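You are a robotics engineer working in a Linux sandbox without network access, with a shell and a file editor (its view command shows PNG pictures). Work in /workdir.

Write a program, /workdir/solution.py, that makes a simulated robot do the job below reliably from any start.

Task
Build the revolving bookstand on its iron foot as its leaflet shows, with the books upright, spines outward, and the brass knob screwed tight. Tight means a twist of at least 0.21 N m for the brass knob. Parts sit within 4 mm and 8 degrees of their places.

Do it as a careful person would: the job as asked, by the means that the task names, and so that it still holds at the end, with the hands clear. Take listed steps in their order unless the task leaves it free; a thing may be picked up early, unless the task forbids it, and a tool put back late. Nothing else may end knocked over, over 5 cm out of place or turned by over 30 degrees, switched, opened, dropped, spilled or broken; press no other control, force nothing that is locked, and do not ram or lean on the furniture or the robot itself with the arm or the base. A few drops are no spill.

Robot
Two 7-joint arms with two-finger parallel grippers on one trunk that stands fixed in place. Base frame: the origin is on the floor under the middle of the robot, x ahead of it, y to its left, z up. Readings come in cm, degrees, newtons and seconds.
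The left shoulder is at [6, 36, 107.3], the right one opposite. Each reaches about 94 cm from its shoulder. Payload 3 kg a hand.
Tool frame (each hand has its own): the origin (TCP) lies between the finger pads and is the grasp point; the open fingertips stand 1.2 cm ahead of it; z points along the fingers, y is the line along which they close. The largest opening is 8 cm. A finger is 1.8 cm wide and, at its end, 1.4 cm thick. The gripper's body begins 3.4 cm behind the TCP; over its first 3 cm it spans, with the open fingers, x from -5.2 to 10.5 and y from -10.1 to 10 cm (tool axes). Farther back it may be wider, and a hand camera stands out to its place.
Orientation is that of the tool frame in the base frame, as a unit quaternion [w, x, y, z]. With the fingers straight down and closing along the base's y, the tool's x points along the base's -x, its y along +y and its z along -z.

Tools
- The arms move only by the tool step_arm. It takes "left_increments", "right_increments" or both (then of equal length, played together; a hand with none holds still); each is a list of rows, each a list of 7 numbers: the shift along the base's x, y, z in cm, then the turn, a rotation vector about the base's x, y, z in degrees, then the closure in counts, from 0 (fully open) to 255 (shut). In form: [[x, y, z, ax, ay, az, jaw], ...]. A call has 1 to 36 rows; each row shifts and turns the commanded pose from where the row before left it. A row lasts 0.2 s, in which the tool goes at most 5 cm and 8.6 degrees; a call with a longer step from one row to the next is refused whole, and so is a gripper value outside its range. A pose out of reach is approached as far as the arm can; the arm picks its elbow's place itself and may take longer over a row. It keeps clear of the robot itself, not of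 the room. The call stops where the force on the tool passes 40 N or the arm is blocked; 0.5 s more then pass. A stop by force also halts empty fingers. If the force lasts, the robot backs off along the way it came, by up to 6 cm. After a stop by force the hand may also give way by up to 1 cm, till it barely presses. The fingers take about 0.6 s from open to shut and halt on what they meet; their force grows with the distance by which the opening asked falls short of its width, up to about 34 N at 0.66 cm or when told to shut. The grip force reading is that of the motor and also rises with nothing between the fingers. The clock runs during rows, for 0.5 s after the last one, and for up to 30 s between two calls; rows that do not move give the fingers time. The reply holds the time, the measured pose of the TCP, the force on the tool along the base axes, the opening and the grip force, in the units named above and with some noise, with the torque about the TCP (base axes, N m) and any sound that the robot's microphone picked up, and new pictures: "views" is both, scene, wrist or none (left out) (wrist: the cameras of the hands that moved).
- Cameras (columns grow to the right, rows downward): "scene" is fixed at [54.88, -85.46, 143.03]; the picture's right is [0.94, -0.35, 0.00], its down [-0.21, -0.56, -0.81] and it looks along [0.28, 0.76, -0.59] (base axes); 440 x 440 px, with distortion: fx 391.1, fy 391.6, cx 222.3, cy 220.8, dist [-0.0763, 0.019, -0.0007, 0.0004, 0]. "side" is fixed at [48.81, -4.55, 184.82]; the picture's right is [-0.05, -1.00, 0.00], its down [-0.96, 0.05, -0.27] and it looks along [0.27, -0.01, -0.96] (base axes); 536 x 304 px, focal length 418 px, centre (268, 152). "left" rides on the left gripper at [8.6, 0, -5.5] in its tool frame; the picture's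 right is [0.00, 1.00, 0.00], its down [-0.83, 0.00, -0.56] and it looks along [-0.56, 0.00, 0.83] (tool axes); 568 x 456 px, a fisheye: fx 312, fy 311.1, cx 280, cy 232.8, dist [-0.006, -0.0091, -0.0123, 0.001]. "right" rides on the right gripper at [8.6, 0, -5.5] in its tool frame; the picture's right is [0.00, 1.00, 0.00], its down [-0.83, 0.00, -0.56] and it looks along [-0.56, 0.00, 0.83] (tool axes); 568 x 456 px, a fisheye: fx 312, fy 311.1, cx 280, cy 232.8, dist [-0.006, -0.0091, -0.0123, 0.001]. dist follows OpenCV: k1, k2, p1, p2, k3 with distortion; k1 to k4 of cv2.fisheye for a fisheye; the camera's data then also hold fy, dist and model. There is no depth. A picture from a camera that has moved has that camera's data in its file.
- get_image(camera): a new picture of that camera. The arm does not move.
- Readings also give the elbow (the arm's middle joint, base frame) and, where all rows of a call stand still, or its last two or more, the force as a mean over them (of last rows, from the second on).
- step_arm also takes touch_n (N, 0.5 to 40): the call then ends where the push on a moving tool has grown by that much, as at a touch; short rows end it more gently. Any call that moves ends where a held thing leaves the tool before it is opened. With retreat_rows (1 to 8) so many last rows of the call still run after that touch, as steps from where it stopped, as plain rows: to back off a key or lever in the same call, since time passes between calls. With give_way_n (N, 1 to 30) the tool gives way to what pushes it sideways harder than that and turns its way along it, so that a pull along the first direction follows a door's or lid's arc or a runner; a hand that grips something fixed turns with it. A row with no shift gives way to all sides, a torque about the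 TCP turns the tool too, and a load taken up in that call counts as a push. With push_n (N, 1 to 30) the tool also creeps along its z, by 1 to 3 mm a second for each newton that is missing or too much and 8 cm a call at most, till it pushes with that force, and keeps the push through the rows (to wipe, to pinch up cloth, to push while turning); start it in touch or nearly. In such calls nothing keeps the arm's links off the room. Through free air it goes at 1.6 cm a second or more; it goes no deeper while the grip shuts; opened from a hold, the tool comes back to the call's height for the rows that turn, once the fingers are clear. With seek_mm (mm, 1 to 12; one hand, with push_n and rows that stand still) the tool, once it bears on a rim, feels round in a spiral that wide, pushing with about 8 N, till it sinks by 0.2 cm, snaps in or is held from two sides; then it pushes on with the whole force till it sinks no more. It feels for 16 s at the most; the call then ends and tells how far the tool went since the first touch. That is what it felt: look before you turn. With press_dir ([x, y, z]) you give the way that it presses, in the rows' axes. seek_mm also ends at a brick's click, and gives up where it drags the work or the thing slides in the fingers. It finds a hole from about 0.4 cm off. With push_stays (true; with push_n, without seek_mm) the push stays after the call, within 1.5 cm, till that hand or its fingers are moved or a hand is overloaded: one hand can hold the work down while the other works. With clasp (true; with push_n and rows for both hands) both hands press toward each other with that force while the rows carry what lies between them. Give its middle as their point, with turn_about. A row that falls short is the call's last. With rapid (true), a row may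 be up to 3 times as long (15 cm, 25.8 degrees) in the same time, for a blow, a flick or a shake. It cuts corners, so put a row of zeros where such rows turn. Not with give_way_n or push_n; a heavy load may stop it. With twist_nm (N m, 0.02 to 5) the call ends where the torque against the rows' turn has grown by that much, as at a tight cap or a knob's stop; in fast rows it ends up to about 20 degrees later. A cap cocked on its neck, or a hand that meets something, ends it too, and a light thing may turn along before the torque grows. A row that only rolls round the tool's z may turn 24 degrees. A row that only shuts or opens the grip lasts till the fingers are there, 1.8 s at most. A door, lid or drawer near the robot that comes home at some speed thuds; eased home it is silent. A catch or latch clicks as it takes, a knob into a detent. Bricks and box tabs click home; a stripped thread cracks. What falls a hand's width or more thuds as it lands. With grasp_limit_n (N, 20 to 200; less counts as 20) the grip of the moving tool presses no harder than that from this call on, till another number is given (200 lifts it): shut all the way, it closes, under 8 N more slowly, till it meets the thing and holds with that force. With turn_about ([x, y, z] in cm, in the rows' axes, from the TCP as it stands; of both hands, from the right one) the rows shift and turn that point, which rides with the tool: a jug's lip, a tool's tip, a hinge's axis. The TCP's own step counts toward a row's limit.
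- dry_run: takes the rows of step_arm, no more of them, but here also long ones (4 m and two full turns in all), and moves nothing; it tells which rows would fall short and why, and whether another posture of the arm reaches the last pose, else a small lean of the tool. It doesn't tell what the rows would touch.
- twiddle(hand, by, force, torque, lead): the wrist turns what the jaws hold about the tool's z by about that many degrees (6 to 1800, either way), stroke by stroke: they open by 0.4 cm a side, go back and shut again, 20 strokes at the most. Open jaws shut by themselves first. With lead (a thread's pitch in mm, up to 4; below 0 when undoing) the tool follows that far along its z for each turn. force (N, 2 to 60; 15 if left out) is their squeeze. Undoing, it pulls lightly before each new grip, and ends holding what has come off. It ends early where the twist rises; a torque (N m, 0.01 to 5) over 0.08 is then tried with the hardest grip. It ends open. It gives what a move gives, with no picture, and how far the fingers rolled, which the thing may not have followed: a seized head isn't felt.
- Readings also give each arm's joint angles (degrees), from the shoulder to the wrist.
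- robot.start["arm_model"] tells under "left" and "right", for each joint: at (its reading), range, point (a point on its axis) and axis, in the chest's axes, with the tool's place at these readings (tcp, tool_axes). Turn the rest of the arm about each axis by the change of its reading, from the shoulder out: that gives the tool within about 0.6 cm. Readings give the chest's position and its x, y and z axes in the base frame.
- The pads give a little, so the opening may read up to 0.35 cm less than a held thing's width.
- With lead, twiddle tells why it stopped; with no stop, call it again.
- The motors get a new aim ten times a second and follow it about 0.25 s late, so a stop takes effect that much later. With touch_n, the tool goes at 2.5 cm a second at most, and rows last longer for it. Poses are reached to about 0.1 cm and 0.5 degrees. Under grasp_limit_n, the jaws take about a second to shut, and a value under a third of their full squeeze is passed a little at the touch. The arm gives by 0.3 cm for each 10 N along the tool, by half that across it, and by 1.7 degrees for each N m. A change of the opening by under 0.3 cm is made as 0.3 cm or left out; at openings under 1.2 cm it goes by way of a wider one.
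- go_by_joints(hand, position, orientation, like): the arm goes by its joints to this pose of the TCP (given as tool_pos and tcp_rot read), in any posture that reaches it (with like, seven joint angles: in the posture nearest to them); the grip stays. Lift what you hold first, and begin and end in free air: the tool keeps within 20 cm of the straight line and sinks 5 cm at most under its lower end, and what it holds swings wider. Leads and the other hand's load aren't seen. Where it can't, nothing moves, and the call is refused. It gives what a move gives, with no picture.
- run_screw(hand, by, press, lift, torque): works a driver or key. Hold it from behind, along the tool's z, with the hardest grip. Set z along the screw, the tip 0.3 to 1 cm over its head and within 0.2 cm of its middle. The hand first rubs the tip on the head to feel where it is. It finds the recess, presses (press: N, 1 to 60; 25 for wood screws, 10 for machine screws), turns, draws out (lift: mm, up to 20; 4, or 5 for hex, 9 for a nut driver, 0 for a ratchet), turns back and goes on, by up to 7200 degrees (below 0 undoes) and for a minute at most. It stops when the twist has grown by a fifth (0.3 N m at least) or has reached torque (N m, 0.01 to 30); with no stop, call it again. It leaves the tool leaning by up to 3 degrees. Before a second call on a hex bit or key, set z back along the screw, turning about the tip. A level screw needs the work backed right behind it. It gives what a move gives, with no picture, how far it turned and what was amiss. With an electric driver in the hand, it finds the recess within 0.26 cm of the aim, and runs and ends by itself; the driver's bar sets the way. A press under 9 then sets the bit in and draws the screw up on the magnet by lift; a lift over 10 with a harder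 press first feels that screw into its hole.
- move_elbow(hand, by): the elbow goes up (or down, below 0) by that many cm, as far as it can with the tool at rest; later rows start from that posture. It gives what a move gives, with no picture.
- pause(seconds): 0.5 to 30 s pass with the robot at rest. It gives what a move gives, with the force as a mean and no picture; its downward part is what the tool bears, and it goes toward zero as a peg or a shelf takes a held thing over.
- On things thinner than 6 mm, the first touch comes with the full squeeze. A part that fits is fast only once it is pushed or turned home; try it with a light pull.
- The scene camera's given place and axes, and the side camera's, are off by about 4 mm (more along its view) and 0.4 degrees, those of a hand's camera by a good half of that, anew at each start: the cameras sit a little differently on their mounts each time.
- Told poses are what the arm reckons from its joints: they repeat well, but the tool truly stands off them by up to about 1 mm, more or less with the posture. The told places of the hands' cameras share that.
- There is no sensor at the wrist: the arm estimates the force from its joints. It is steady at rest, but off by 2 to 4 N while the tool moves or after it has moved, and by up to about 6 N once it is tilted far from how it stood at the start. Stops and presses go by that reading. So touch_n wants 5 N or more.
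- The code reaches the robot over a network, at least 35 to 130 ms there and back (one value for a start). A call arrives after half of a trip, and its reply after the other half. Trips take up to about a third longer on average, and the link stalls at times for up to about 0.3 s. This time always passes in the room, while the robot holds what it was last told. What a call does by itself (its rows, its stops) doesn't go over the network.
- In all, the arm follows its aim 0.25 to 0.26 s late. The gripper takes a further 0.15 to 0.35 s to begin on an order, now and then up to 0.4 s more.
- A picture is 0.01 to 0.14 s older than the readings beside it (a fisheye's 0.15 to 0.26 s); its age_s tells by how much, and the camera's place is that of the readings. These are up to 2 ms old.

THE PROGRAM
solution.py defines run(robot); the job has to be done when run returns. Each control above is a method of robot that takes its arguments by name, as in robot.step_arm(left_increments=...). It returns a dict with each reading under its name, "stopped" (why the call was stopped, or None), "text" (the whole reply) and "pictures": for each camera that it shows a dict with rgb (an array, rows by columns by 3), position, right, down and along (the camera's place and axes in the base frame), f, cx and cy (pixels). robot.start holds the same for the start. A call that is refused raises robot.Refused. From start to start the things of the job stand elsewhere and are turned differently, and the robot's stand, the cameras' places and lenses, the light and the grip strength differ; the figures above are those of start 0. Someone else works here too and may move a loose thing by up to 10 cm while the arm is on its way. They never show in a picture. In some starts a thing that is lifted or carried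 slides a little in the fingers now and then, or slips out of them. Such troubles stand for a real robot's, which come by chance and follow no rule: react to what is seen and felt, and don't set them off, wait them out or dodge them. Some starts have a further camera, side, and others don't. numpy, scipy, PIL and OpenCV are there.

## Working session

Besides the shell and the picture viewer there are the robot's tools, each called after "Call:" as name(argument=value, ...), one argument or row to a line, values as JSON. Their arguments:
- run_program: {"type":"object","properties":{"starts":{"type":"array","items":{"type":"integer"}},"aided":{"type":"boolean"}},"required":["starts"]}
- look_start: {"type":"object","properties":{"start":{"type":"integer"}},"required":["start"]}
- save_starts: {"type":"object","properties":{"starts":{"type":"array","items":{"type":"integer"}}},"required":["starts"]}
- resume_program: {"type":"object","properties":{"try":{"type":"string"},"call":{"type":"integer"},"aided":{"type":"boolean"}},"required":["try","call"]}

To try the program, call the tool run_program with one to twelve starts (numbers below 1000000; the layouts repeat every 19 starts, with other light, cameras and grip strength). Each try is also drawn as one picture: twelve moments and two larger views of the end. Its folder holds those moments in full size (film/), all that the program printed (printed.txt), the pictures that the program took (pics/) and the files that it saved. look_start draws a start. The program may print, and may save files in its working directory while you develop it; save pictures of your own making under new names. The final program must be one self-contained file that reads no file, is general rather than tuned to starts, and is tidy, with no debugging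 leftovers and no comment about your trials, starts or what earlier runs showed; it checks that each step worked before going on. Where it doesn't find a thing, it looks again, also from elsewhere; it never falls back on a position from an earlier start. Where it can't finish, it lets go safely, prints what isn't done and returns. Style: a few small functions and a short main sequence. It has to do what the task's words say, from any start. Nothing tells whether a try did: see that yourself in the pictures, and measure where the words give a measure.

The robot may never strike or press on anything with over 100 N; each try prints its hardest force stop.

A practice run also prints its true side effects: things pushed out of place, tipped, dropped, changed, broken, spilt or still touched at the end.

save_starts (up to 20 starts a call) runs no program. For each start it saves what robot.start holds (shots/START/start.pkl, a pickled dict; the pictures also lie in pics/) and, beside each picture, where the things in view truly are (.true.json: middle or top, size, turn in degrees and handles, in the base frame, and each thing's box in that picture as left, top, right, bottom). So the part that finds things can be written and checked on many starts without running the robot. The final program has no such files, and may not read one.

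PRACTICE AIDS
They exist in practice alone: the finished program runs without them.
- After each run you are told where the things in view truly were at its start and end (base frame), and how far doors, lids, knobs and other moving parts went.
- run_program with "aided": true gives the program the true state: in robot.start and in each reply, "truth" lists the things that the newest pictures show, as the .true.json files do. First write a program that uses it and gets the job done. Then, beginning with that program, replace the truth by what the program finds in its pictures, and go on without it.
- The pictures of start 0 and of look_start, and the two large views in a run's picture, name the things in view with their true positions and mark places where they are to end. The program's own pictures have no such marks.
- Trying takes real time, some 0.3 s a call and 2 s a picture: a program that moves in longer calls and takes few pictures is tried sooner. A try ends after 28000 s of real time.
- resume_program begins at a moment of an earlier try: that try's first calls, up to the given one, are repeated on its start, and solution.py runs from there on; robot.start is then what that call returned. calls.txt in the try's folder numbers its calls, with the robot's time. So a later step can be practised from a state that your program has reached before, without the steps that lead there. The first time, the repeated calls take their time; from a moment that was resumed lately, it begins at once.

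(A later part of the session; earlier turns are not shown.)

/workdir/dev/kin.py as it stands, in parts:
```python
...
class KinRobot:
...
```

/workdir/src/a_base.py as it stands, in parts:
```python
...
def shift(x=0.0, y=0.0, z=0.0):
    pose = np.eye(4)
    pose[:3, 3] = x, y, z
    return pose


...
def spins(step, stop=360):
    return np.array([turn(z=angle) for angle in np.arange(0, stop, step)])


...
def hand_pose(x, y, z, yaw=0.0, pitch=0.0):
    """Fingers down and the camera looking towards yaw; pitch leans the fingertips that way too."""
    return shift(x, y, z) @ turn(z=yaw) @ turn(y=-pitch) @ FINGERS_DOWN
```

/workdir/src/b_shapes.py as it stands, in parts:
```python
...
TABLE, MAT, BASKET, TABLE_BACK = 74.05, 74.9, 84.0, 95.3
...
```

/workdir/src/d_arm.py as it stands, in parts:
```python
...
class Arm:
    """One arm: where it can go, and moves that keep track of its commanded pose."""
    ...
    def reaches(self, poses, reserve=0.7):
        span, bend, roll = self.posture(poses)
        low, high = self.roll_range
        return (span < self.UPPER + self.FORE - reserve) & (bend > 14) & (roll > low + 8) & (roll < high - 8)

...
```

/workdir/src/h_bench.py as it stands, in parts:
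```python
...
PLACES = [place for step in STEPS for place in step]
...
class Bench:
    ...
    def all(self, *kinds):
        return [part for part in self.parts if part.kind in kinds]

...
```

```bash
cd /workdir && cat src/j_job.py; cat dev/log.py dev/watch.py dev/build.sh
```

```text
# ---------------------------------------------------------------- the job

def free_spots(bench, part, site):
    """Places on the mat with the most room round them, away from the stand and the table's edge."""
    others = bench.relief([part], 0.25).heights
    free = (np.abs(others - MAT) < 0.2) & (length(GRID - site) > SWEEP_RADIUS) & (GRID[..., 0] > 57.5)
    room, spots = np.minimum(CELL * ndimage.distance_transform_edt(free), 7.5), []
    worth = np.where(room > 3, room - 0.04 * length(GRID - part.pose[:2, 3]) - 0.1 * np.abs(GRID[..., 0] - 68), -np.inf)
    while len(spots) < 6 and np.isfinite(worth).any():
        spots.append(GRID[np.unravel_index(worth.argmax(), CELLS)])
        worth[length(GRID - spots[-1]) < 6] = -np.inf
    return spots


def stations(bench, part, site, upright_only=False):
    """Goals on free spots of the mat, one for each way the part can rest there."""
    shape, relief, roomy = part.shape, bench.relief([part], site=site), bench.relief([part], 1)
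    sides = [] if part.kind == "post" else [np.eye(4)]
    if part.kind == "post" or (not upright_only and tilt_of(part.pose) > 20):
        sides += {"book": [turn(x=90), turn(x=-90), turn(y=90), turn(y=-90)], "divider": [turn(x=90)],
                  "post": [turn(x=90)], "knob": [turn(x=90)]}.get(part.kind, [])
    goals = []
    for spot, side, yaw in itertools.product(free_spots(bench, part, site), sides, spins(30)):
        pose = shape.resting(yaw @ side)
        pose[:2, 3] = spot - pose[:2, 2] * shape.height / 2
        if roomy.clearance(pose[None], shape.sparse) > -0.15 and not in_the_way(Part(part.kind, pose), site[None]):
            goals.append(Goal(pose[None], 1.2 * UP, relief, 0.05 * length(spot - part.pose[:2, 3])))
    return goals


def seats(bench, places, part):
    """Goals for bringing the part to one of the places."""
    base, kind, relief, goals = bench.base(places[0]), part.kind, bench.relief([part]), []
    for place in places:
        pose = base.pose @ place.pose @ (STICKING_OUT if kind == "book" else np.eye(4))
        entry = np.round(pose[:3, :3] @ place.entry, 1)
        if kind != "book" or relief.clearance(shift(*entry) @ pose[None], 1.2 * SHAPES[kind].sparse) > 0.1:
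            goals.append(Goal(pose @ spins(15, 90 if kind == "shelf" else 1), entry, relief, 0, place))
    return goals


def covered(bench, part):
    """Whether the shelf hangs over some of the part."""
    if part.kind == "shelf" or not bench.occupant(PLACES[0]):
        return False
    points = carry_points(inverse(bench.one("shelf").pose) @ part.pose, part.shape.sparse)
    return inside(points, np.array([[(0, 0, -2), (7.8, 7.8, 2)]])).any()


def best_plan(bench, parts, find_goals, angles=(0,), site=None):
    """The best plan for any of the parts, with the stand first turned by one of the angles. With
    the stand's site given, a plan may go by way of stations."""
    plans = []
    for angle in sorted(angles, key=abs):
        effort = (4 + abs(angle) / 45) * bool(angle)
        if any(plan.cost < effort + (2 if site is None else 25) for plan in plans):
            break
        with bench.turned(angle):
            for part in parts:
                goals = find_goals(part)
                plan = goals and plan_move(bench.arms, part, bench.relief([part]), goals,
                                           [] if site is None else stations(bench, part, site), bench.luck)
                if plan:
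                    plans.append(plan._replace(cost=plan.cost + effort + 30 * covered(bench, part), spin=angle))
    return min(plans, key=lambda plan: plan.cost, default=None)


def follow(bench, plan):
    """Do what the plan says next: turn the stand, or move the part."""
    arm, goal, place = plan.arm, plan.goal, plan.goal.place
    if plan.spin:
        return turn_stand(bench, plan.spin)
    if not place:
        if pick(bench, plan):
            carry(bench, arm, shift(*goal.entry) @ plan.pose)
            set_down(bench, arm, plan.pose)
        return
    base = bench.base(place)
    seat = inverse(base.pose) @ plan.pose
    if place.kind in ("shelf", "top"):
        bench.travel(arm, shift(z=6) @ plan.pose @ plan.grasp)
        bench.confirm(arm, base)
    if not pick(bench, plan):
        return
    if place.kind == "knob":
        return screw_on(bench, arm, place)
    carry(bench, arm, shift(*goal.entry) @ base.pose @ seat)
    (slide_in if place.kind == "book" else insert)(bench, arm, place, seat)
    release(arm, GAP / 2 if place.kind == "book" else GAP)
    if place.kind in ("divider", "post"):
        return bench.check(arm, plan.part, place)
    plan.part.pose = base.pose @ seat
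    bench.confirm(arm, plan.part)


def put_aside(bench, parts, site):
    """Move one of the parts to a free spot. Tells whether that could be done."""
    for part in parts:
        goals = stations(bench, part, site, upright_only=True)
        plan = best_plan(bench, [part], lambda _: goals) or best_plan(bench, [part], lambda _: goals, site=site)
        if plan:
            follow(bench, plan)
            return True
    return False


def distances_from(part, sites, above):
    """How near the part's points above that height come to each site."""
    points = carry_points(part.pose, part.shape.sparse)
    points = points[points[:, 2] > above, :2]
    return spatial.cKDTree(points).query(sites)[0] if len(points) else np.full(len(sites), np.inf)


def in_the_way(part, sites):
    """At which sites the part would keep the foot from standing or the shelf from turning."""
    under = distances_from(part, sites, MAT + 0.1) < (8.3 if part.kind == "top" else 6.7)
    return under if part.kind == "shelf" else under | (distances_from(part, sites, MAT + 1.7) < SWEEP_RADIUS)


def shut_in(bench, parts, site):
    """Those of the parts that the finished stand would keep the hands from."""
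    relief = bench.relief([part for part in bench.parts if part.kind not in FIXTURES], site=site)
    return [part for part in parts if part.kind != "shelf" and length(part.middle()[:2] - site) < 24
            and np.isinf(Options(bench.arms, part.kind, [Goal(part.pose[None], UP, relief)], True).costs).all()]


def choose_site(bench):
    """Where the stand is built: within reach of both arms, and with the least to be moved."""
    foot, mat = bench.one("foot"), bench.one("mat")
    sites = np.r_[foot.pose[None, :2, 3], GRID[::4, ::4].reshape(-1, 2)]
    moved = length(sites - sites[0])
    near, far = np.sort([length(sites - arm.shoulder[:2]) for arm in bench.arms], 0)
    costs = 5 * (moved > 0) + 0.4 * moved + 40 * np.maximum(near - 79.3 + 0.5 * (moved > 0), 0) + 2 * np.maximum(far - 84, 0)
    costs += 5 * np.maximum(66 - sites[:, 0], 0) + 100 * (np.abs(sites - mat.pose[:2, 3]) > (10, 34)).any(1)
    for part in bench.parts:
        if part not in (foot, mat):
            costs += {"book": 6, "knob": 6, "top": 20, "shelf": 30}.get(part.kind, 100) * in_the_way(part, sites)
    return sites[costs.argmin()]


def sticking_out(bench, place):
    """The book that stands in the mouth of this place, if any."""
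    pose = bench.one("shelf").pose @ place.pose
    return next((book for book in bench.all("book") for out in np.arange(0.3, 3.1, 0.2)
                 if book.colour == place.colour and book.is_at(pose @ shift(out), 0.45, 10)), None)


def advance(bench, places):
    """Do the next thing that brings a part to one of these places."""
    kind, colour, foot = places[0].kind, places[0].colour, bench.one("foot")
    if kind == "book" and sticking_out(bench, places[0]):
        return push_home(bench, sticking_out(bench, places[0]), places[0])
    site = choose_site(bench) if kind == "shelf" else foot.pose[:2, 3]
    placed = bench.placed()
    for place in filter(bench.occupant, PLACES[1:-2]):
        bench.occupant(place).pose = bench.base(place).pose @ place.pose
    loose = [part for part in bench.parts if part.kind not in (*FIXTURES, "foot") and part not in placed]
    parts = [part for part in loose if (part.kind, part.colour) == (kind, colour)]
    if not parts:
        raise Trouble(f"can't find a {colour or 'loose'} {kind}")
    strays = [part for part in loose if in_the_way(part, site[None])] + shut_in(bench, loose, site)
    goals = functools.partial(seats, bench, places)
    plan = kind != "shelf" and best_plan(bench, [part for part in strays if part in parts], goals)
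    if not plan and put_aside(bench, strays, site):
        return
    if length(site - foot.pose[:2, 3]) > 0.5:
        plan = best_plan(bench, [foot], lambda _: [Goal(shift(*site, MAT)[None], 1.2 * UP, bench.relief([foot]))])
    elif not plan:
        angles = [0] + [angle for angle in (*range(-165, 181, 15), -6, 6) if angle and kind != "shelf" and stroke(bench, angle)]
        plan = best_plan(bench, parts, goals, angles) or best_plan(bench, parts, goals, angles, site)
    if plan:
        return follow(bench, plan)
    neighbours = sorted((part for part in loose if part not in parts and part.kind == "book"),
                        key=lambda part: length(part.middle() - parts[0].middle()))
    bench.setbacks += 1
    if not put_aside(bench, [part for part in neighbours if length(part.middle() - parts[0].middle()) < 14], site):
        raise Trouble(f"no way to take the {parts[0]} to its place")


def let_go(bench):
    """Put back what a hand still holds, and draw both hands clear."""
    for arm in bench.arms:
        try:
            if arm.load:
                carry(bench, arm, shift(z=1.8) @ arm.source @ arm.hold)
                arm.move(shift(z=1.1) @ arm.source, arm.source, stride=0.4, touch_n=7)
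        except Trouble:
            if arm.load:
                arm.move(shift(z=MAT - arm.load.cloud()[:, 2].min()) @ arm.aim, touch_n=7)
        arm.load = None
        arm.grip(min(arm.opening + GAP, 8))
        if arm.aim[2, 3] < 98:
            arm.move(arm.aim @ BACKED, stride=1.5)
            arm.move(shift(z=100 - arm.aim[2, 3]) @ arm.aim)


def open_places(bench):
    """The empty places of the first step that isn't done."""
    for step in STEPS:
        places = [place for place in step if not bench.occupant(place)]
        if places:
            return places
    return []


def work(bench):
    """Do the next thing. Everything is looked over after a fall, and before the top plate hides it."""
    if not bench.surveyed or any(arm.heard for arm in bench.arms):
        return bench.survey()
    count, bench.setbacks = len(bench.placed()), bench.setbacks + 0.2
    advance(bench, open_places(bench))
    if len(bench.placed()) > count:
        bench.setbacks, bench.ghosts = 0, []
        bench.surveyed &= len(bench.placed()) != len(PLACES) - 2


def run(robot):
    bench = Bench(robot)
    for _ in range(300):
        if (bench.tight and bench.surveyed) or bench.setbacks > 12:
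            break
        try:
            work(bench)
        except (Trouble, robot.Refused) as trouble:
            print(trouble)
            if isinstance(trouble, Slip):
                bench.parts.remove(trouble.part)
            let_go(bench)
            bench.surveyed, bench.setbacks = False, bench.setbacks + 1
    for arm in bench.arms:
        with contextlib.suppress(Trouble):
            bench.park(arm)
    undone = [f"{place.colour or ''} {place.kind}".strip() for place in PLACES if not bench.occupant(place)]
    print("Not in place: " + ", ".join(undone) if undone else "Done.")


# ======== DEV LOGGING ========
import pickle as _pk, traceback as _tb, time as _time, sys as _sys
np.set_printoptions(precision=2, suppress=True, linewidth=200)
_L = open("log.txt", "w"); _S = {"t": 0, "call": 0, "pic": 0, "depth": 0, "bench": None, "snaps": [], "truth": []}
def _log(*a):
    _L.write("%4.0f c%d %s%s\n" % (_S["t"], _S["call"], " " * _S["depth"], " ".join(map(str, a)))); _L.flush()
def _pp(p):
    return "[%.2f %.2f %.2f y%.1f t%.1f]" % (*p[:3, 3], yaw_of(p) if p[2, 2] > -.5 else yaw_of(p @ FINGERS_DOWN), min(tilt_of(p), 180 - tilt_of(p)))
def _snap(tag, view=None):
    b = _S["bench"]
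    _S["snaps"].append(dict(tag=tag, call=_S["call"], pic=_S["pic"], t=_S["t"], parts=[(q.kind, q.pose, q.colour, q.support, q.misfits.copy()) for q in b.parts], truth=_S["truth"],
        arms={a.side: dict(mount=a.mount, pose=a.pose, opening=a.opening, hold=a.hold, load=b.parts.index(a.load) if a.load in b.parts else None) for a in b.arms}))
class _Robot:
    def __init__(s, r):
        s.r, s.Refused, s.start = r, r.Refused, dict(r.start)
        if "_ARM_MODEL" in globals(): s.start.setdefault("arm_model", _ARM_MODEL)
    def __getattr__(s, name):
        def call(**k):
            rep = getattr(s.r, name)(**k); _S["call"] += 1
            if _S["call"] > globals().get("_MAX_CALLS", 1500): raise _Stop()
            _S["t"] = rep.get("time", _S["t"]) or _S["t"]
            if rep.get("truth"):
                _S["truth"] = rep["truth"]; _S.setdefault("truths", []).append((_S["call"], rep["truth"]))
            if name == "get_image":
                _S["pic"] += 1; _S.setdefault("pics", []).append(dict(call=_S["call"], side=k["camera"], hand={a.side: (a.pose, a.opening) for a in _S["bench"].arms}[k["camera"]]))
            elif name == "step_arm":
                side = "left" if "left_increments" in k else "right"
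                heard = [l for l in rep["text"].split("\n") if "heard" in l]
                heard += [l[l.index("row"):] for l in rep["text"].split("\n") if "out of reach" in l]
                if rep["stopped"] or heard or _S.get("verbose"): _log("  *", side[0], len(k[side + "_increments"]), (rep["stopped"] or "").split("; the commanded")[0].replace("the force on the tool changed by as much as was asked","TOUCH").replace("stopped in ",""), *heard, rep[side + "_tool_pos"], "F", rep[side + "_ft_force"], "o", rep[side + "_opening"])
            else:
                _log("  *", name, k, rep["stopped"], [l for l in rep["text"].split("\n") if "heard" in l or "roll" in l])
            return rep
        return call
def _wrap(owner, name, before=None, after=None):
    f = getattr(owner, name) if owner else globals()[name]
    def g(*a, **k):
        if before: _log(name, before(*a, **k))
        _S["depth"] += 1
        try: r = f(*a, **k)
        except Trouble as e:
            if before and not getattr(e, "logged", 0): e.logged = 1; _log("!!", name, e)
            raise
        finally: _S["depth"] -= 1
        if after: _log(" ->", name, after(r, *a, **k)); _snap(name)
        return r
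    setattr(owner, name, g) if owner else globals().__setitem__(name, g)
def _truth(q, back=0):
    T = _S["truth"] + [x for c, t in _S.get("truths", []) if back and c > _S["call"] - back for x in t]
    c = [x for x in T if q.kind in x["name"]]
    if not c: return ""
    x = min(c, key=lambda x: length(q.middle() - x["centre"])); d = q.middle() - x["centre"]
    return "T%s" % d if length(d) < 3 else ""
def _desc(q, back=0): return "%s %s s%.2f/%.0f %s" % (q, _pp(q.pose), q.support, q.seen, _truth(q, back))
def _hold(arm):
    if not arm.load: return ""
    return "dhold %s" % np.round(np.r_[(arm.hold - _S["hold0"])[:3, 3], step_between(_S["hold0"], arm.hold)[3:]], 2)
def _rel(bench, arm, base):
    places = [p for p in PLACES if p.kind == arm.load.kind]
    r = min((inverse(base.pose @ p.pose) @ arm.load.pose for p in places), key=lambda r: length(r[:2, 3]))
    return "rel %s" % _pp(r)
def _pick_after(r, bench, plan):
    _S["hold0"] = plan.arm.hold
    return "%s o%.2f %s" % (r, plan.arm.opening, _pp(plan.arm.pose))
_wrap(None, "follow", lambda b, p: "%s %s %s cost %.1f %s -> %s" % (p.arm.side, p.part, "SPIN %d" % p.spin if p.spin else "PLACE" if p.goal.place else "ASIDE", p.cost, _pp(p.part.pose), _pp(p.pose)))
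_wrap(None, "pick", lambda b, p: "w%.1f" % p.width, _pick_after)
_wrap(None, "look_at_load", None, lambda r, b, a: "s%.2f/%.0f %s" % (a.load.support, a.load.seen, _hold(a)))
_wrap(None, "sight", None, lambda r, b, a, base: "%s | %s" % (_desc(base), _rel(b, a, base)))
_wrap(None, "steer", None, lambda r, a, pose: "err %s" % step_between(a.load.pose, pose))
if "height_over" in globals(): _wrap(None, "height_over", None, lambda r, b, a, base, seat: "%.2f F%s" % (r[0], a.force))
for _n in ("insert", "slide_in", "push_home", "turn_stand", "screw_on", "set_down", "let_go", "steady_stand"):
    if _n in globals(): _wrap(None, _n, lambda *a, **k: "")
_wrap(Bench, "follow_shelf", None, lambda r, b, *a: _desc(b.one("shelf"))) if globals().get("_FS") else 0
_wrap(None, "turn_stand", None, lambda r, b, a: "%d %s" % (a, _desc(b.one("shelf"))))
_wrap(Bench, "check", None, lambda r, b, a, q, p: _desc(q))
_wrap(Bench, "confirm", None, lambda r, b, a, q, *p: _desc(q))
_wrap(Bench, "recognise", lambda b, v: "%d views" % len(v), lambda r, b, v: "%s placed %d; weak/tilted: %s" % (r, len(b.placed()), "; ".join(_desc(q, 26) for q in b.parts if q.support < SURE - .05 or 2 < tilt_of(q.pose) < 178)))
class _Stop(Exception): pass
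_let_go = let_go
def let_go(bench, *a):
    _log("TROUBLE", _sys.exc_info()[1])
    _S["troubles"] = _S.get("troubles", 0) + 1
    if _S["troubles"] > globals().get("_MAX_TROUBLES", 0): raise _Stop()
    return _let_go(bench, *a)
_init = Bench.__init__
def _binit(self, robot): _init(self, robot); _S["bench"] = self
Bench.__init__ = _binit
_run = run
def run(robot):
    t0 = _time.process_time()
    try: (globals().get("dev_run") or _run)(_Robot(robot))
    except _Stop: _log("STOPPED at trouble")
    except BaseException: _log(_tb.format_exc()); raise
    finally:
        _log("END cpu %.0f pics %d" % (_time.process_time() - t0, _S["pic"]))
        if _S["bench"]: _snap("end")
        _pk.dump(dict(snaps=_S["snaps"], pics=_S.get("pics"), truths=_S.get("truths")), open("state.pkl", "wb"))
# ---- DEV: truth after each move near the stand (aided only); logs changes
_W = {"last": None}
def _watch(r, tag):
    T = r.get_image(camera="scene")["truth"]
    sh = [x for x in T if 'shelf' in x['name']]
    if not sh: return
    sh = sh[0]; c, a = np.array(sh['centre']), np.radians([v for k, v in sh.items() if 'turn' in k or 'yaw' in k][0]); out = []
    for x in T:
        d = np.array(x['centre']) - c; n = x['name']; nominal = (6.6, -6.6, 82.1) if 'post' in n else (4.48, 1.1, 82.0) if 'divider' in n else None
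        if nominal and np.hypot(*d[:2]) < 11:
            q = np.round((np.arctan2(d[1], d[0]) - a + (.78 if 'post' in n else 0)) / (np.pi / 2)) * np.pi / 2 + a
            e = np.array([d[0] * np.cos(q) + d[1] * np.sin(q), -d[0] * np.sin(q) + d[1] * np.cos(q), x['centre'][2]]) - nominal
            if length(e) > 0.22: out.append(n[0] + str(np.round(e, 1)))
        if 'book' in n and np.hypot(*d[:2]) < 7.2 and abs(x['centre'][2] - 82.1) < .15:
            y = np.radians([v for k, v in x.items() if 'turn' in k or 'yaw' in k][0] - 90); q = a + np.round((y - a) / (np.pi / 2)) * np.pi / 2
            u, w = d[0] * np.cos(q) + d[1] * np.sin(q), -d[0] * np.sin(q) + d[1] * np.cos(q)
            if u < 6 and np.hypot(u - 4.45, min(abs(w + 1.08), abs(w + 4.2))) > .25: out.append('%s(%.1f %.1f %.0f)' % (n[0].upper(), u, w, wrap(np.degrees(y - q))))
    now = (np.round(np.degrees(a)), len(out), round(c[2], 1))
    if now != _W["last"]: _log("  W", tag, c, now[0], *out)
    _W["last"] = now
_getattr0 = _Robot.__getattr__
def _getattr(s, name):
    call = _getattr0(s, name)
    if name != "step_arm": return call
    def g(**k):
        rep = call(**k); side = "left" if "left_increments" in k else "right"; p = np.array(rep[side + "_tool_pos"]); b = _S["bench"]
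        if b.occupant(PLACES[0]) and p[2] < 93 and length(p[:2] - b.one("shelf").pose[:2, 3]) < 13: _watch(s.r, "%s F%s" % (p, rep[side + "_ft_force"]))
        if "heard: thud" in rep["text"] and globals().get("_STOP_AT_THUD", 1): raise _Stop()
        return rep
    return g
_Robot.__getattr__ = _getattr
#!/bin/sh
# usage: dev/build.sh out [extra files]
out=$1; shift; cd /workdir; cat src/[a-z]_*.py "$@" > $out
```

```bash
cd /workdir; cat dev/kin.py; cat dev/kall.sh
```

```text
"""kinematic harness: python3 dev/kin.py [-v] starts..."""
import sys,traceback
from off import *
import off
G=off.__dict__
VERB='-v' in sys.argv
class Refused(Exception): pass
class KinRobot:
    Refused=Refused
    def __init__(s,n):
        s.start=pickle.load(open(f'/workdir/shots/{n%19 if not os.path.exists(f"/workdir/shots/{n}") else n}/start.pkl','rb'))
        s.pose={}; s.open={'left':8.,'right':8.}; s.t=0; s.calls=0; s.pics=0; s.hits={}; s.carried=0
        for side in('left','right'): s.pose[side]=Arm(s,side).pose
    def reply(s,stopped=None):
        r={'stopped':stopped,'time':s.t,'text':''}
        for side,p in s.pose.items():
            x,y,z,w=Rotation.from_matrix(p[:3,:3]).as_quat()
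            r.update({side+'_tcp_rot':[w,x,y,z],side+'_tool_pos':list(p[:3,3]),side+'_opening':s.open[side],side+'_ft_force':[0,0,0],side+'_ft_torque':[0,0,0],side+'_joint angles':[0]*7,side+'_gripper_force':0})
        return r
    def note(s,key):
        key=(s.doing,)+key; s.hits[key]=s.hits.get(key,0)+1
    def check(s,side):
        arm=next(a for a in s.bench.arms if a.side==side); p=s.pose[side]
        if not arm.reaches(p,0.1) and '-r' in sys.argv and (len(LOG),s.doing)!=getattr(s,'lastr',0): s.lastr=len(LOG),s.doing; print('   ',LOG[-1:],s.doing,side,p[:3,3],'yaw %.0f lean %.0f'%(arm.coordinates(p)[5],180-tilt_of(p)),np.round(arm.posture(p),1))
        if not arm.reaches(p,0.1): s.note((side,'unreachable',*[w for w,b in zip(('span','bend','roll'),(arm.posture(p)[0]>71.8,arm.posture(p)[1]<14,not arm.roll_range[0]+8<arm.posture(p)[2]<arm.roll_range[1]-8)) if b]))
        boxes=hand_boxes(s.open[side])
        for q in s.bench.parts:
            if q is arm.load: continue
            if length(q.middle()-p[:3,3])<q.shape.radius+22:
                pts=carry_points(inverse(p)@q.pose,q.shape.sparse)
                if inside(pts,boxes,-0.12 if s.jaw<255 else -0.2).any() and not('push_home' in s.doing and q.kind=='book'): s.note((side,'hand',q.kind))
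                if arm.load and length(q.middle()-p[:3,3])<q.shape.radius+14 and 'insert' not in s.doing and 'screw' not in s.doing and 'turn_stand' not in s.doing:
                    pts=carry_points(inverse(q.pose)@p@arm.hold,arm.load.shape.sparse)
                    if inside(pts,q.shape.cores,-0.15).any() and 'rack' not in q.kind and q.kind!='mat': s.note((side,'load',arm.load.kind,q.kind))
        o='left' if side=='right' else 'right'
        if length(s.pose[o][:3,3]-p[:3,3])<35 and inside(carry_points(inverse(s.pose[o])@p,hand_cloud(8.)),hand_boxes(s.open[o]),.6).any(): s.note((side,'other hand'))
    def step_arm(s,left_increments=None,right_increments=None,**o):
        side,rows=('left',left_increments) if left_increments else ('right',right_increments)
        s.calls+=1; s.t+=.6; assert 1<=len(rows)<=36
        s.doing='>'.join(f.name for f in traceback.extract_stack() if f.name in('pick','carry','insert','screw_on','turn_stand','push_home','slide_in','release','set_down','park','tour','steady_stand','travel'))
        arm=next(a for a in s.bench.arms if a.side==side)
        for r in rows:
            r=np.array(r); roll=abs(r[3:6]@s.pose[side][:3,2])>length(r[3:6])*.9999
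            assert length(r[:3])<=5 and length(r[3:6])<=(24 if roll else 8.6),(r,s.doing)
            s.t+=max(.2,length(r[:3])/2.5) if 'touch_n' in o else .2
            if arm.load: s.carried+=max(.2,length(r[:3])/2.5) if 'touch_n' in o else .2
            s.jaw=r[6]; want=8*(1-r[6]/255)
            if r[6]==255 and s.open[side]>want:
                fr=sys._getframe()
                while fr and 'plan' not in fr.f_locals: fr=fr.f_back
                if not arm.load and fr: s.open[side]=float(fr.f_locals['plan'].width)
            else: s.open[side]=want
            s.pose[side]=nudged(s.pose[side],r[:6]); s.check(side)
        return s.reply()
    def get_image(s,camera): s.pics+=1; s.t+=.1; return {'pictures':{camera:None}}
    def twiddle(s,**k): s.t+=20; s.open[k['hand']]=3.8; return s.reply('the twist at the wrist rose to the torque asked for')
class DView:
    def __init__(s,*a): pass
    def explain(s,*a): pass
def dfit(parts,*a,**k):
    for p in parts: p.support,p.seen=.7,30
def install(n,edit=None):
    def recognise(self,views):
        if not self.parts:
            for kind,pose,colour,mis in pickle.load(open(f'/workdir/dev/lay/{n}.pkl','rb')):
                p=Part(kind,pose); p.colour,p.misfits,p.support=colour,mis,.7; self.parts.append(p)
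            if edit: edit(self)
        self.name_bays(); return True
    Bench.recognise=recognise
G.update(View=DView,fit=dfit,read_book=lambda *a:None)
LOG=[]
_follow=G['follow']; _init=Bench.__init__; _push=G['push_home']
def init(self,robot): _init(self,robot); robot.bench=self
Bench.__init__=init
def follow(bench,plan):
    h=plan.pose@plan.grasp
    LOG.append('%s%s:%s%s'%(plan.arm.side[0].upper(),plan.part.kind[:3],'spin%d'%plan.spin if plan.spin else 'ok' if plan.goal.place else 'aside','(%d)'%round(180-tilt_of(h)) if tilt_of(h)<178 else ''))
    if VERB: print(LOG[-1],'cost %.1f'%plan.cost,plan.part.pose[:3,3],'->',plan.pose[:3,3],'t=%.0f'%bench.robot.t,flush=True)
    if len(LOG)>60 or (len(LOG)>4 and len(set(LOG[-4:]))==1 and 'aside' in LOG[-1]): raise SystemError('loop')
    return _follow(bench,plan)
G['follow']=follow
def go(n,edit=None):
    LOG.clear(); install(n,edit); R=KinRobot(n); t0=time.time()
    try: G['run'](R)
    except SystemError as e: print('LOOP')
    except Exception: traceback.print_exc()
    print(n,'cpu %.0f sim %.0f carried %.0f calls %d pics %d site'%(time.time()-t0,R.t,R.carried,R.calls,R.pics),R.bench.one('foot').pose[:2,3],' '.join(LOG) if '-l' in sys.argv else 'spins %d aside %s'%(sum('spin' in l for l in LOG),[l[:4] for l in LOG if 'aside' in l]))
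    for k,v in R.hits.items(): print('    HIT',k,v)
    sys.stdout.flush(); return R
if __name__=='__main__':
    for n in [int(a) for a in sys.argv[1:] if a[0]!='-']: go(n)
cd /workdir/dev; export OMP_NUM_THREADS=1
python3 kin.py $1 38 40 41 42 43 44 45 46 47 > /tmp/k_a.txt 2>&1 &
python3 kin.py $1 39 48 49 50 51 52 53 54 55 56 > /tmp/k_b.txt 2>&1; wait
cat /tmp/k_a.txt /tmp/k_b.txt | grep -v HIT | grep -v '^Done' | uniq | cut -c1-400; cat /tmp/k_a.txt /tmp/k_b.txt | grep HIT | sed 's/ [0-9]*$//; s/.left., //; s/.right., //' | sort | uniq -c | sort -rn | head -30
```

View /workdir/start0/pics/000_side.png

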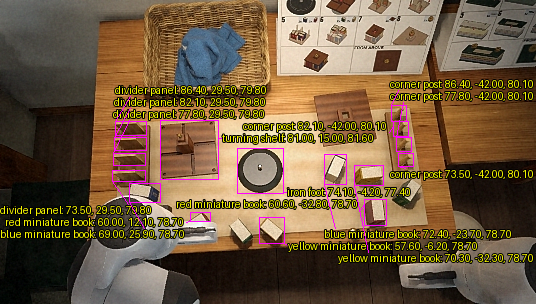

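```bash
cd /workdir/dev && cat sub.py && cat > /tmp/map.py <<'EOF'
import sys
sys.argv=['x']
from kin import *
R=KinRobot(38); arms=[Arm(R,s) for s in('left','right')]
BP=[p for p in PLACES if p.kind=='book']
H=np.array([hand_pose(9.6,0.7,7.3,193),hand_pose(9.6,0,11,180),hand_pose(6.8,0,5.5,180,5)])
for reserve in (1.5,):
  print('reserve',reserve)
  print('   ',*['%6d'%y for y in range(-28,29,4)])
  for x in range(64,75):
    row=[]
    for y in range(-28,29,4):
        S=shift(x,y,MAT+2)@spins(1,90)
        ok=np.all([np.any([a.reaches(S[:,None]@p.pose@H,reserve).all(1) for a in arms],0) for p in BP],0)
        row.append('%2d-%2d '%(np.flatnonzero(ok).min(),np.flatnonzero(ok).max()) if ok.any() else '   .  ')
    print(x,' ',*row)
for n in range(38,57):
    L=pickle.load(open(f'lay/{n}.pkl','rb'))
    print(n,*['%s(%.0f %.0f)'%(k,*p[:2,3]) for k,p,c,m in L if k in('foot','shelf','top','knob','mat')],*['%s(%.0f %.0f)'%(c[0],*p[:2,3]) for k,p,c,m in sorted(L,key=lambda l:l[1][1,3]) if k=='book'])
EOF
OMP_NUM_THREADS=1 PYTHONPATH=$PYTHONPATH:. python3 /tmp/map.py
```

```text
def sub(path,old,new):
    path='/workdir/src/'+path+'.py' if '.' not in path else path
    s=open(path).read(); assert s.count(old)==1,(path,s.count(old),old); open(path,'w').write(s.replace(old,new))
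def cut(path,a,b,new):
    path='/workdir/src/'+path+'.py' if '.' not in path else path
    s=open(path).read(); i=s.index(a); j=s.index(b,i+1) if b else len(s); open(path,'w').write(s[:i]+new+s[j:])
reserve 1.5
       -28    -24    -20    -16    -12     -8     -4      0      4      8     12     16     20     24     28
64    3-14   0-89   0-89   0-89   0-89   0-89   0-89  31-80  20-70   0-89   0-89   0-89   0-89   0-89   0-89 
65    3-14   0-89   0-89   0-89   0-89   0-89  46-86  37-74  27-65  13-57   0-89   0-89   0-89   0-89   0-89 
66    2-14   2-17   0-89   0-89   0-89   0-89  50-79  42-69  34-60  23-52   4-76   0-89   0-89   0-89   0-89 
67    3-14   5-17   0-89   0-89   0-89  61-82  54-72  47-64  39-56  31-48  20-55   0-89   0-89   0-89   0-89 
68    3-13   4-17   0-21   0-89  73-85  65-75  58-66  51-59  45-52  38-44  29-37  18-69   0-89   0-89  57-88 
69    2-13   4-17   3-14  84-85  76-76     .      .      .      .      .      .   47-50  50-75   0-89  57-83 
70    2-13   5- 8     .      .      .      .      .      .      .      .      .      .   50-55  54-77  57-78 
71      .      .      .      .      .      .      .      .      .      .      .      .      .   54-57  57-70 
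72      .      .      .      .      .      .      .      .      .      .      .      .      .      .   57-57 
73      .      .      .      .      .      .      .      .      .      .      .      .      .      .      .  
74      .      .      .      .      .      .      .      .      .      .      .      .      .      .      .  
38 top(88 -29) shelf(81 15) foot(74 -4) mat(73 -7) knob(56 -28) g(65 -42) r(61 -33) y(70 -32) b(72 -24) y(58 -6) g(58 1) r(60 12) b(69 26)
39 top(83 -25) shelf(83 14) foot(81 -5) mat(75 -8) knob(67 -13) y(65 -42) r(66 -34) g(65 -28) b(65 -22) g(65 -7) y(67 4) r(60 10) b(63 22)
40 shelf(82 5) top(79 -38) foot(74 -15) mat(74 -12) knob(58 -21) y(61 -48) r(64 -38) g(64 -32) b(64 -26) y(90 -14) b(64 -1) r(65 5) g(69 15)
41 top(87 -27) foot(83 -2) shelf(81 15) mat(73 -7) knob(57 -40) g(68 -40) y(60 -33) r(70 -29) b(66 -19) y(62 1) r(60 11) b(66 11) g(58 23)
42 top(81 -30) shelf(82 9) foot(78 -13) mat(74 -13) knob(57 -38) r(62 -47) y(69 -44) g(64 -32) b(65 -28) b(66 -11) y(72 -2) r(62 6) g(63 17)
43 top(79 -27) foot(82 -4) shelf(81 14) mat(74 -8) knob(55 -18) y(60 -39) r(64 -34) g(61 -27) b(64 -22) y(66 -6) b(60 1) r(64 8) g(69 15)
44 shelf(83 20) top(79 -27) foot(76 1) mat(75 -2) knob(80 -12) y(64 -37) r(65 -28) g(65 -22) b(61 -15) r(60 3) y(60 17) g(65 24) b(67 31)
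45 shelf(84 9) foot(86 -8) top(85 -32) mat(73 -7) knob(57 -16) g(71 -36) r(60 -32) b(71 -21) y(80 -19) r(62 -9) b(66 3) y(61 10) g(67 17)
46 top(86 -30) foot(83 -3) shelf(80 15) mat(73 -6) knob(85 -16) y(66 -41) r(71 -33) b(64 -23) g(72 -20) y(60 -1) r(68 14) g(68 23) b(66 29)
47 shelf(81 15) top(87 -29) foot(78 -2) mat(73 -6) knob(63 -14) r(66 -35) b(73 -29) g(65 -27) y(74 -19) r(58 -3) y(67 10) g(60 11) b(64 28)
48 top(80 -22) foot(84 -4) shelf(80 23) mat(72 -1) knob(71 -11) y(62 -37) r(63 -27) g(63 -21) b(64 -15) y(64 -2) g(79 10) b(70 11) r(58 24)
49 shelf(81 19) top(88 -22) foot(84 -3) mat(74 -2) knob(65 -8) y(66 -36) r(63 -28) g(66 -23) b(64 -16) y(71 -3) g(66 6) r(59 15) b(62 26)
50 foot(83 0) top(86 -25) shelf(80 19) mat(72 -3) knob(63 -11) y(66 -31) g(62 -22) r(68 -20) b(62 -16) r(60 3) y(68 9) g(63 18) b(63 34)
51 top(84 -26) foot(82 -7) shelf(80 15) mat(75 -7) knob(55 -24) y(65 -39) r(65 -33) g(65 -27) b(63 -20) y(60 1) r(65 13) b(61 28) g(68 29)
52 top(88 -29) shelf(81 15) foot(74 -5) mat(73 -7) knob(57 -39) y(68 -38) r(61 -32) g(63 -27) b(63 -21) g(88 -0) y(61 0) r(65 19) b(62 30)
53 foot(78 -7) shelf(82 14) top(86 -28) mat(74 -7) knob(56 -11) b(67 -40) y(61 -40) r(63 -33) g(64 -22) r(67 -7) g(84 3) y(61 3) b(62 23)
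54 shelf(81 20) top(87 -18) foot(83 2) mat(73 -1) knob(55 -32) r(66 -32) g(74 -30) b(69 -23) y(74 -17) y(58 12) r(67 16) g(70 25) b(60 32)
55 top(85 -23) foot(78 -6) shelf(82 15) mat(74 -7) knob(64 -15) r(64 -44) y(84 -36) g(66 -32) b(71 -20) y(60 -5) g(66 3) r(64 13) b(63 23)
56 top(82 -23) shelf(81 15) foot(77 -4) mat(74 -7) knob(56 -22) y(64 -41) r(63 -33) g(64 -27) b(64 -21) y(58 -5) b(59 7) r(60 15) g(66 20)
```

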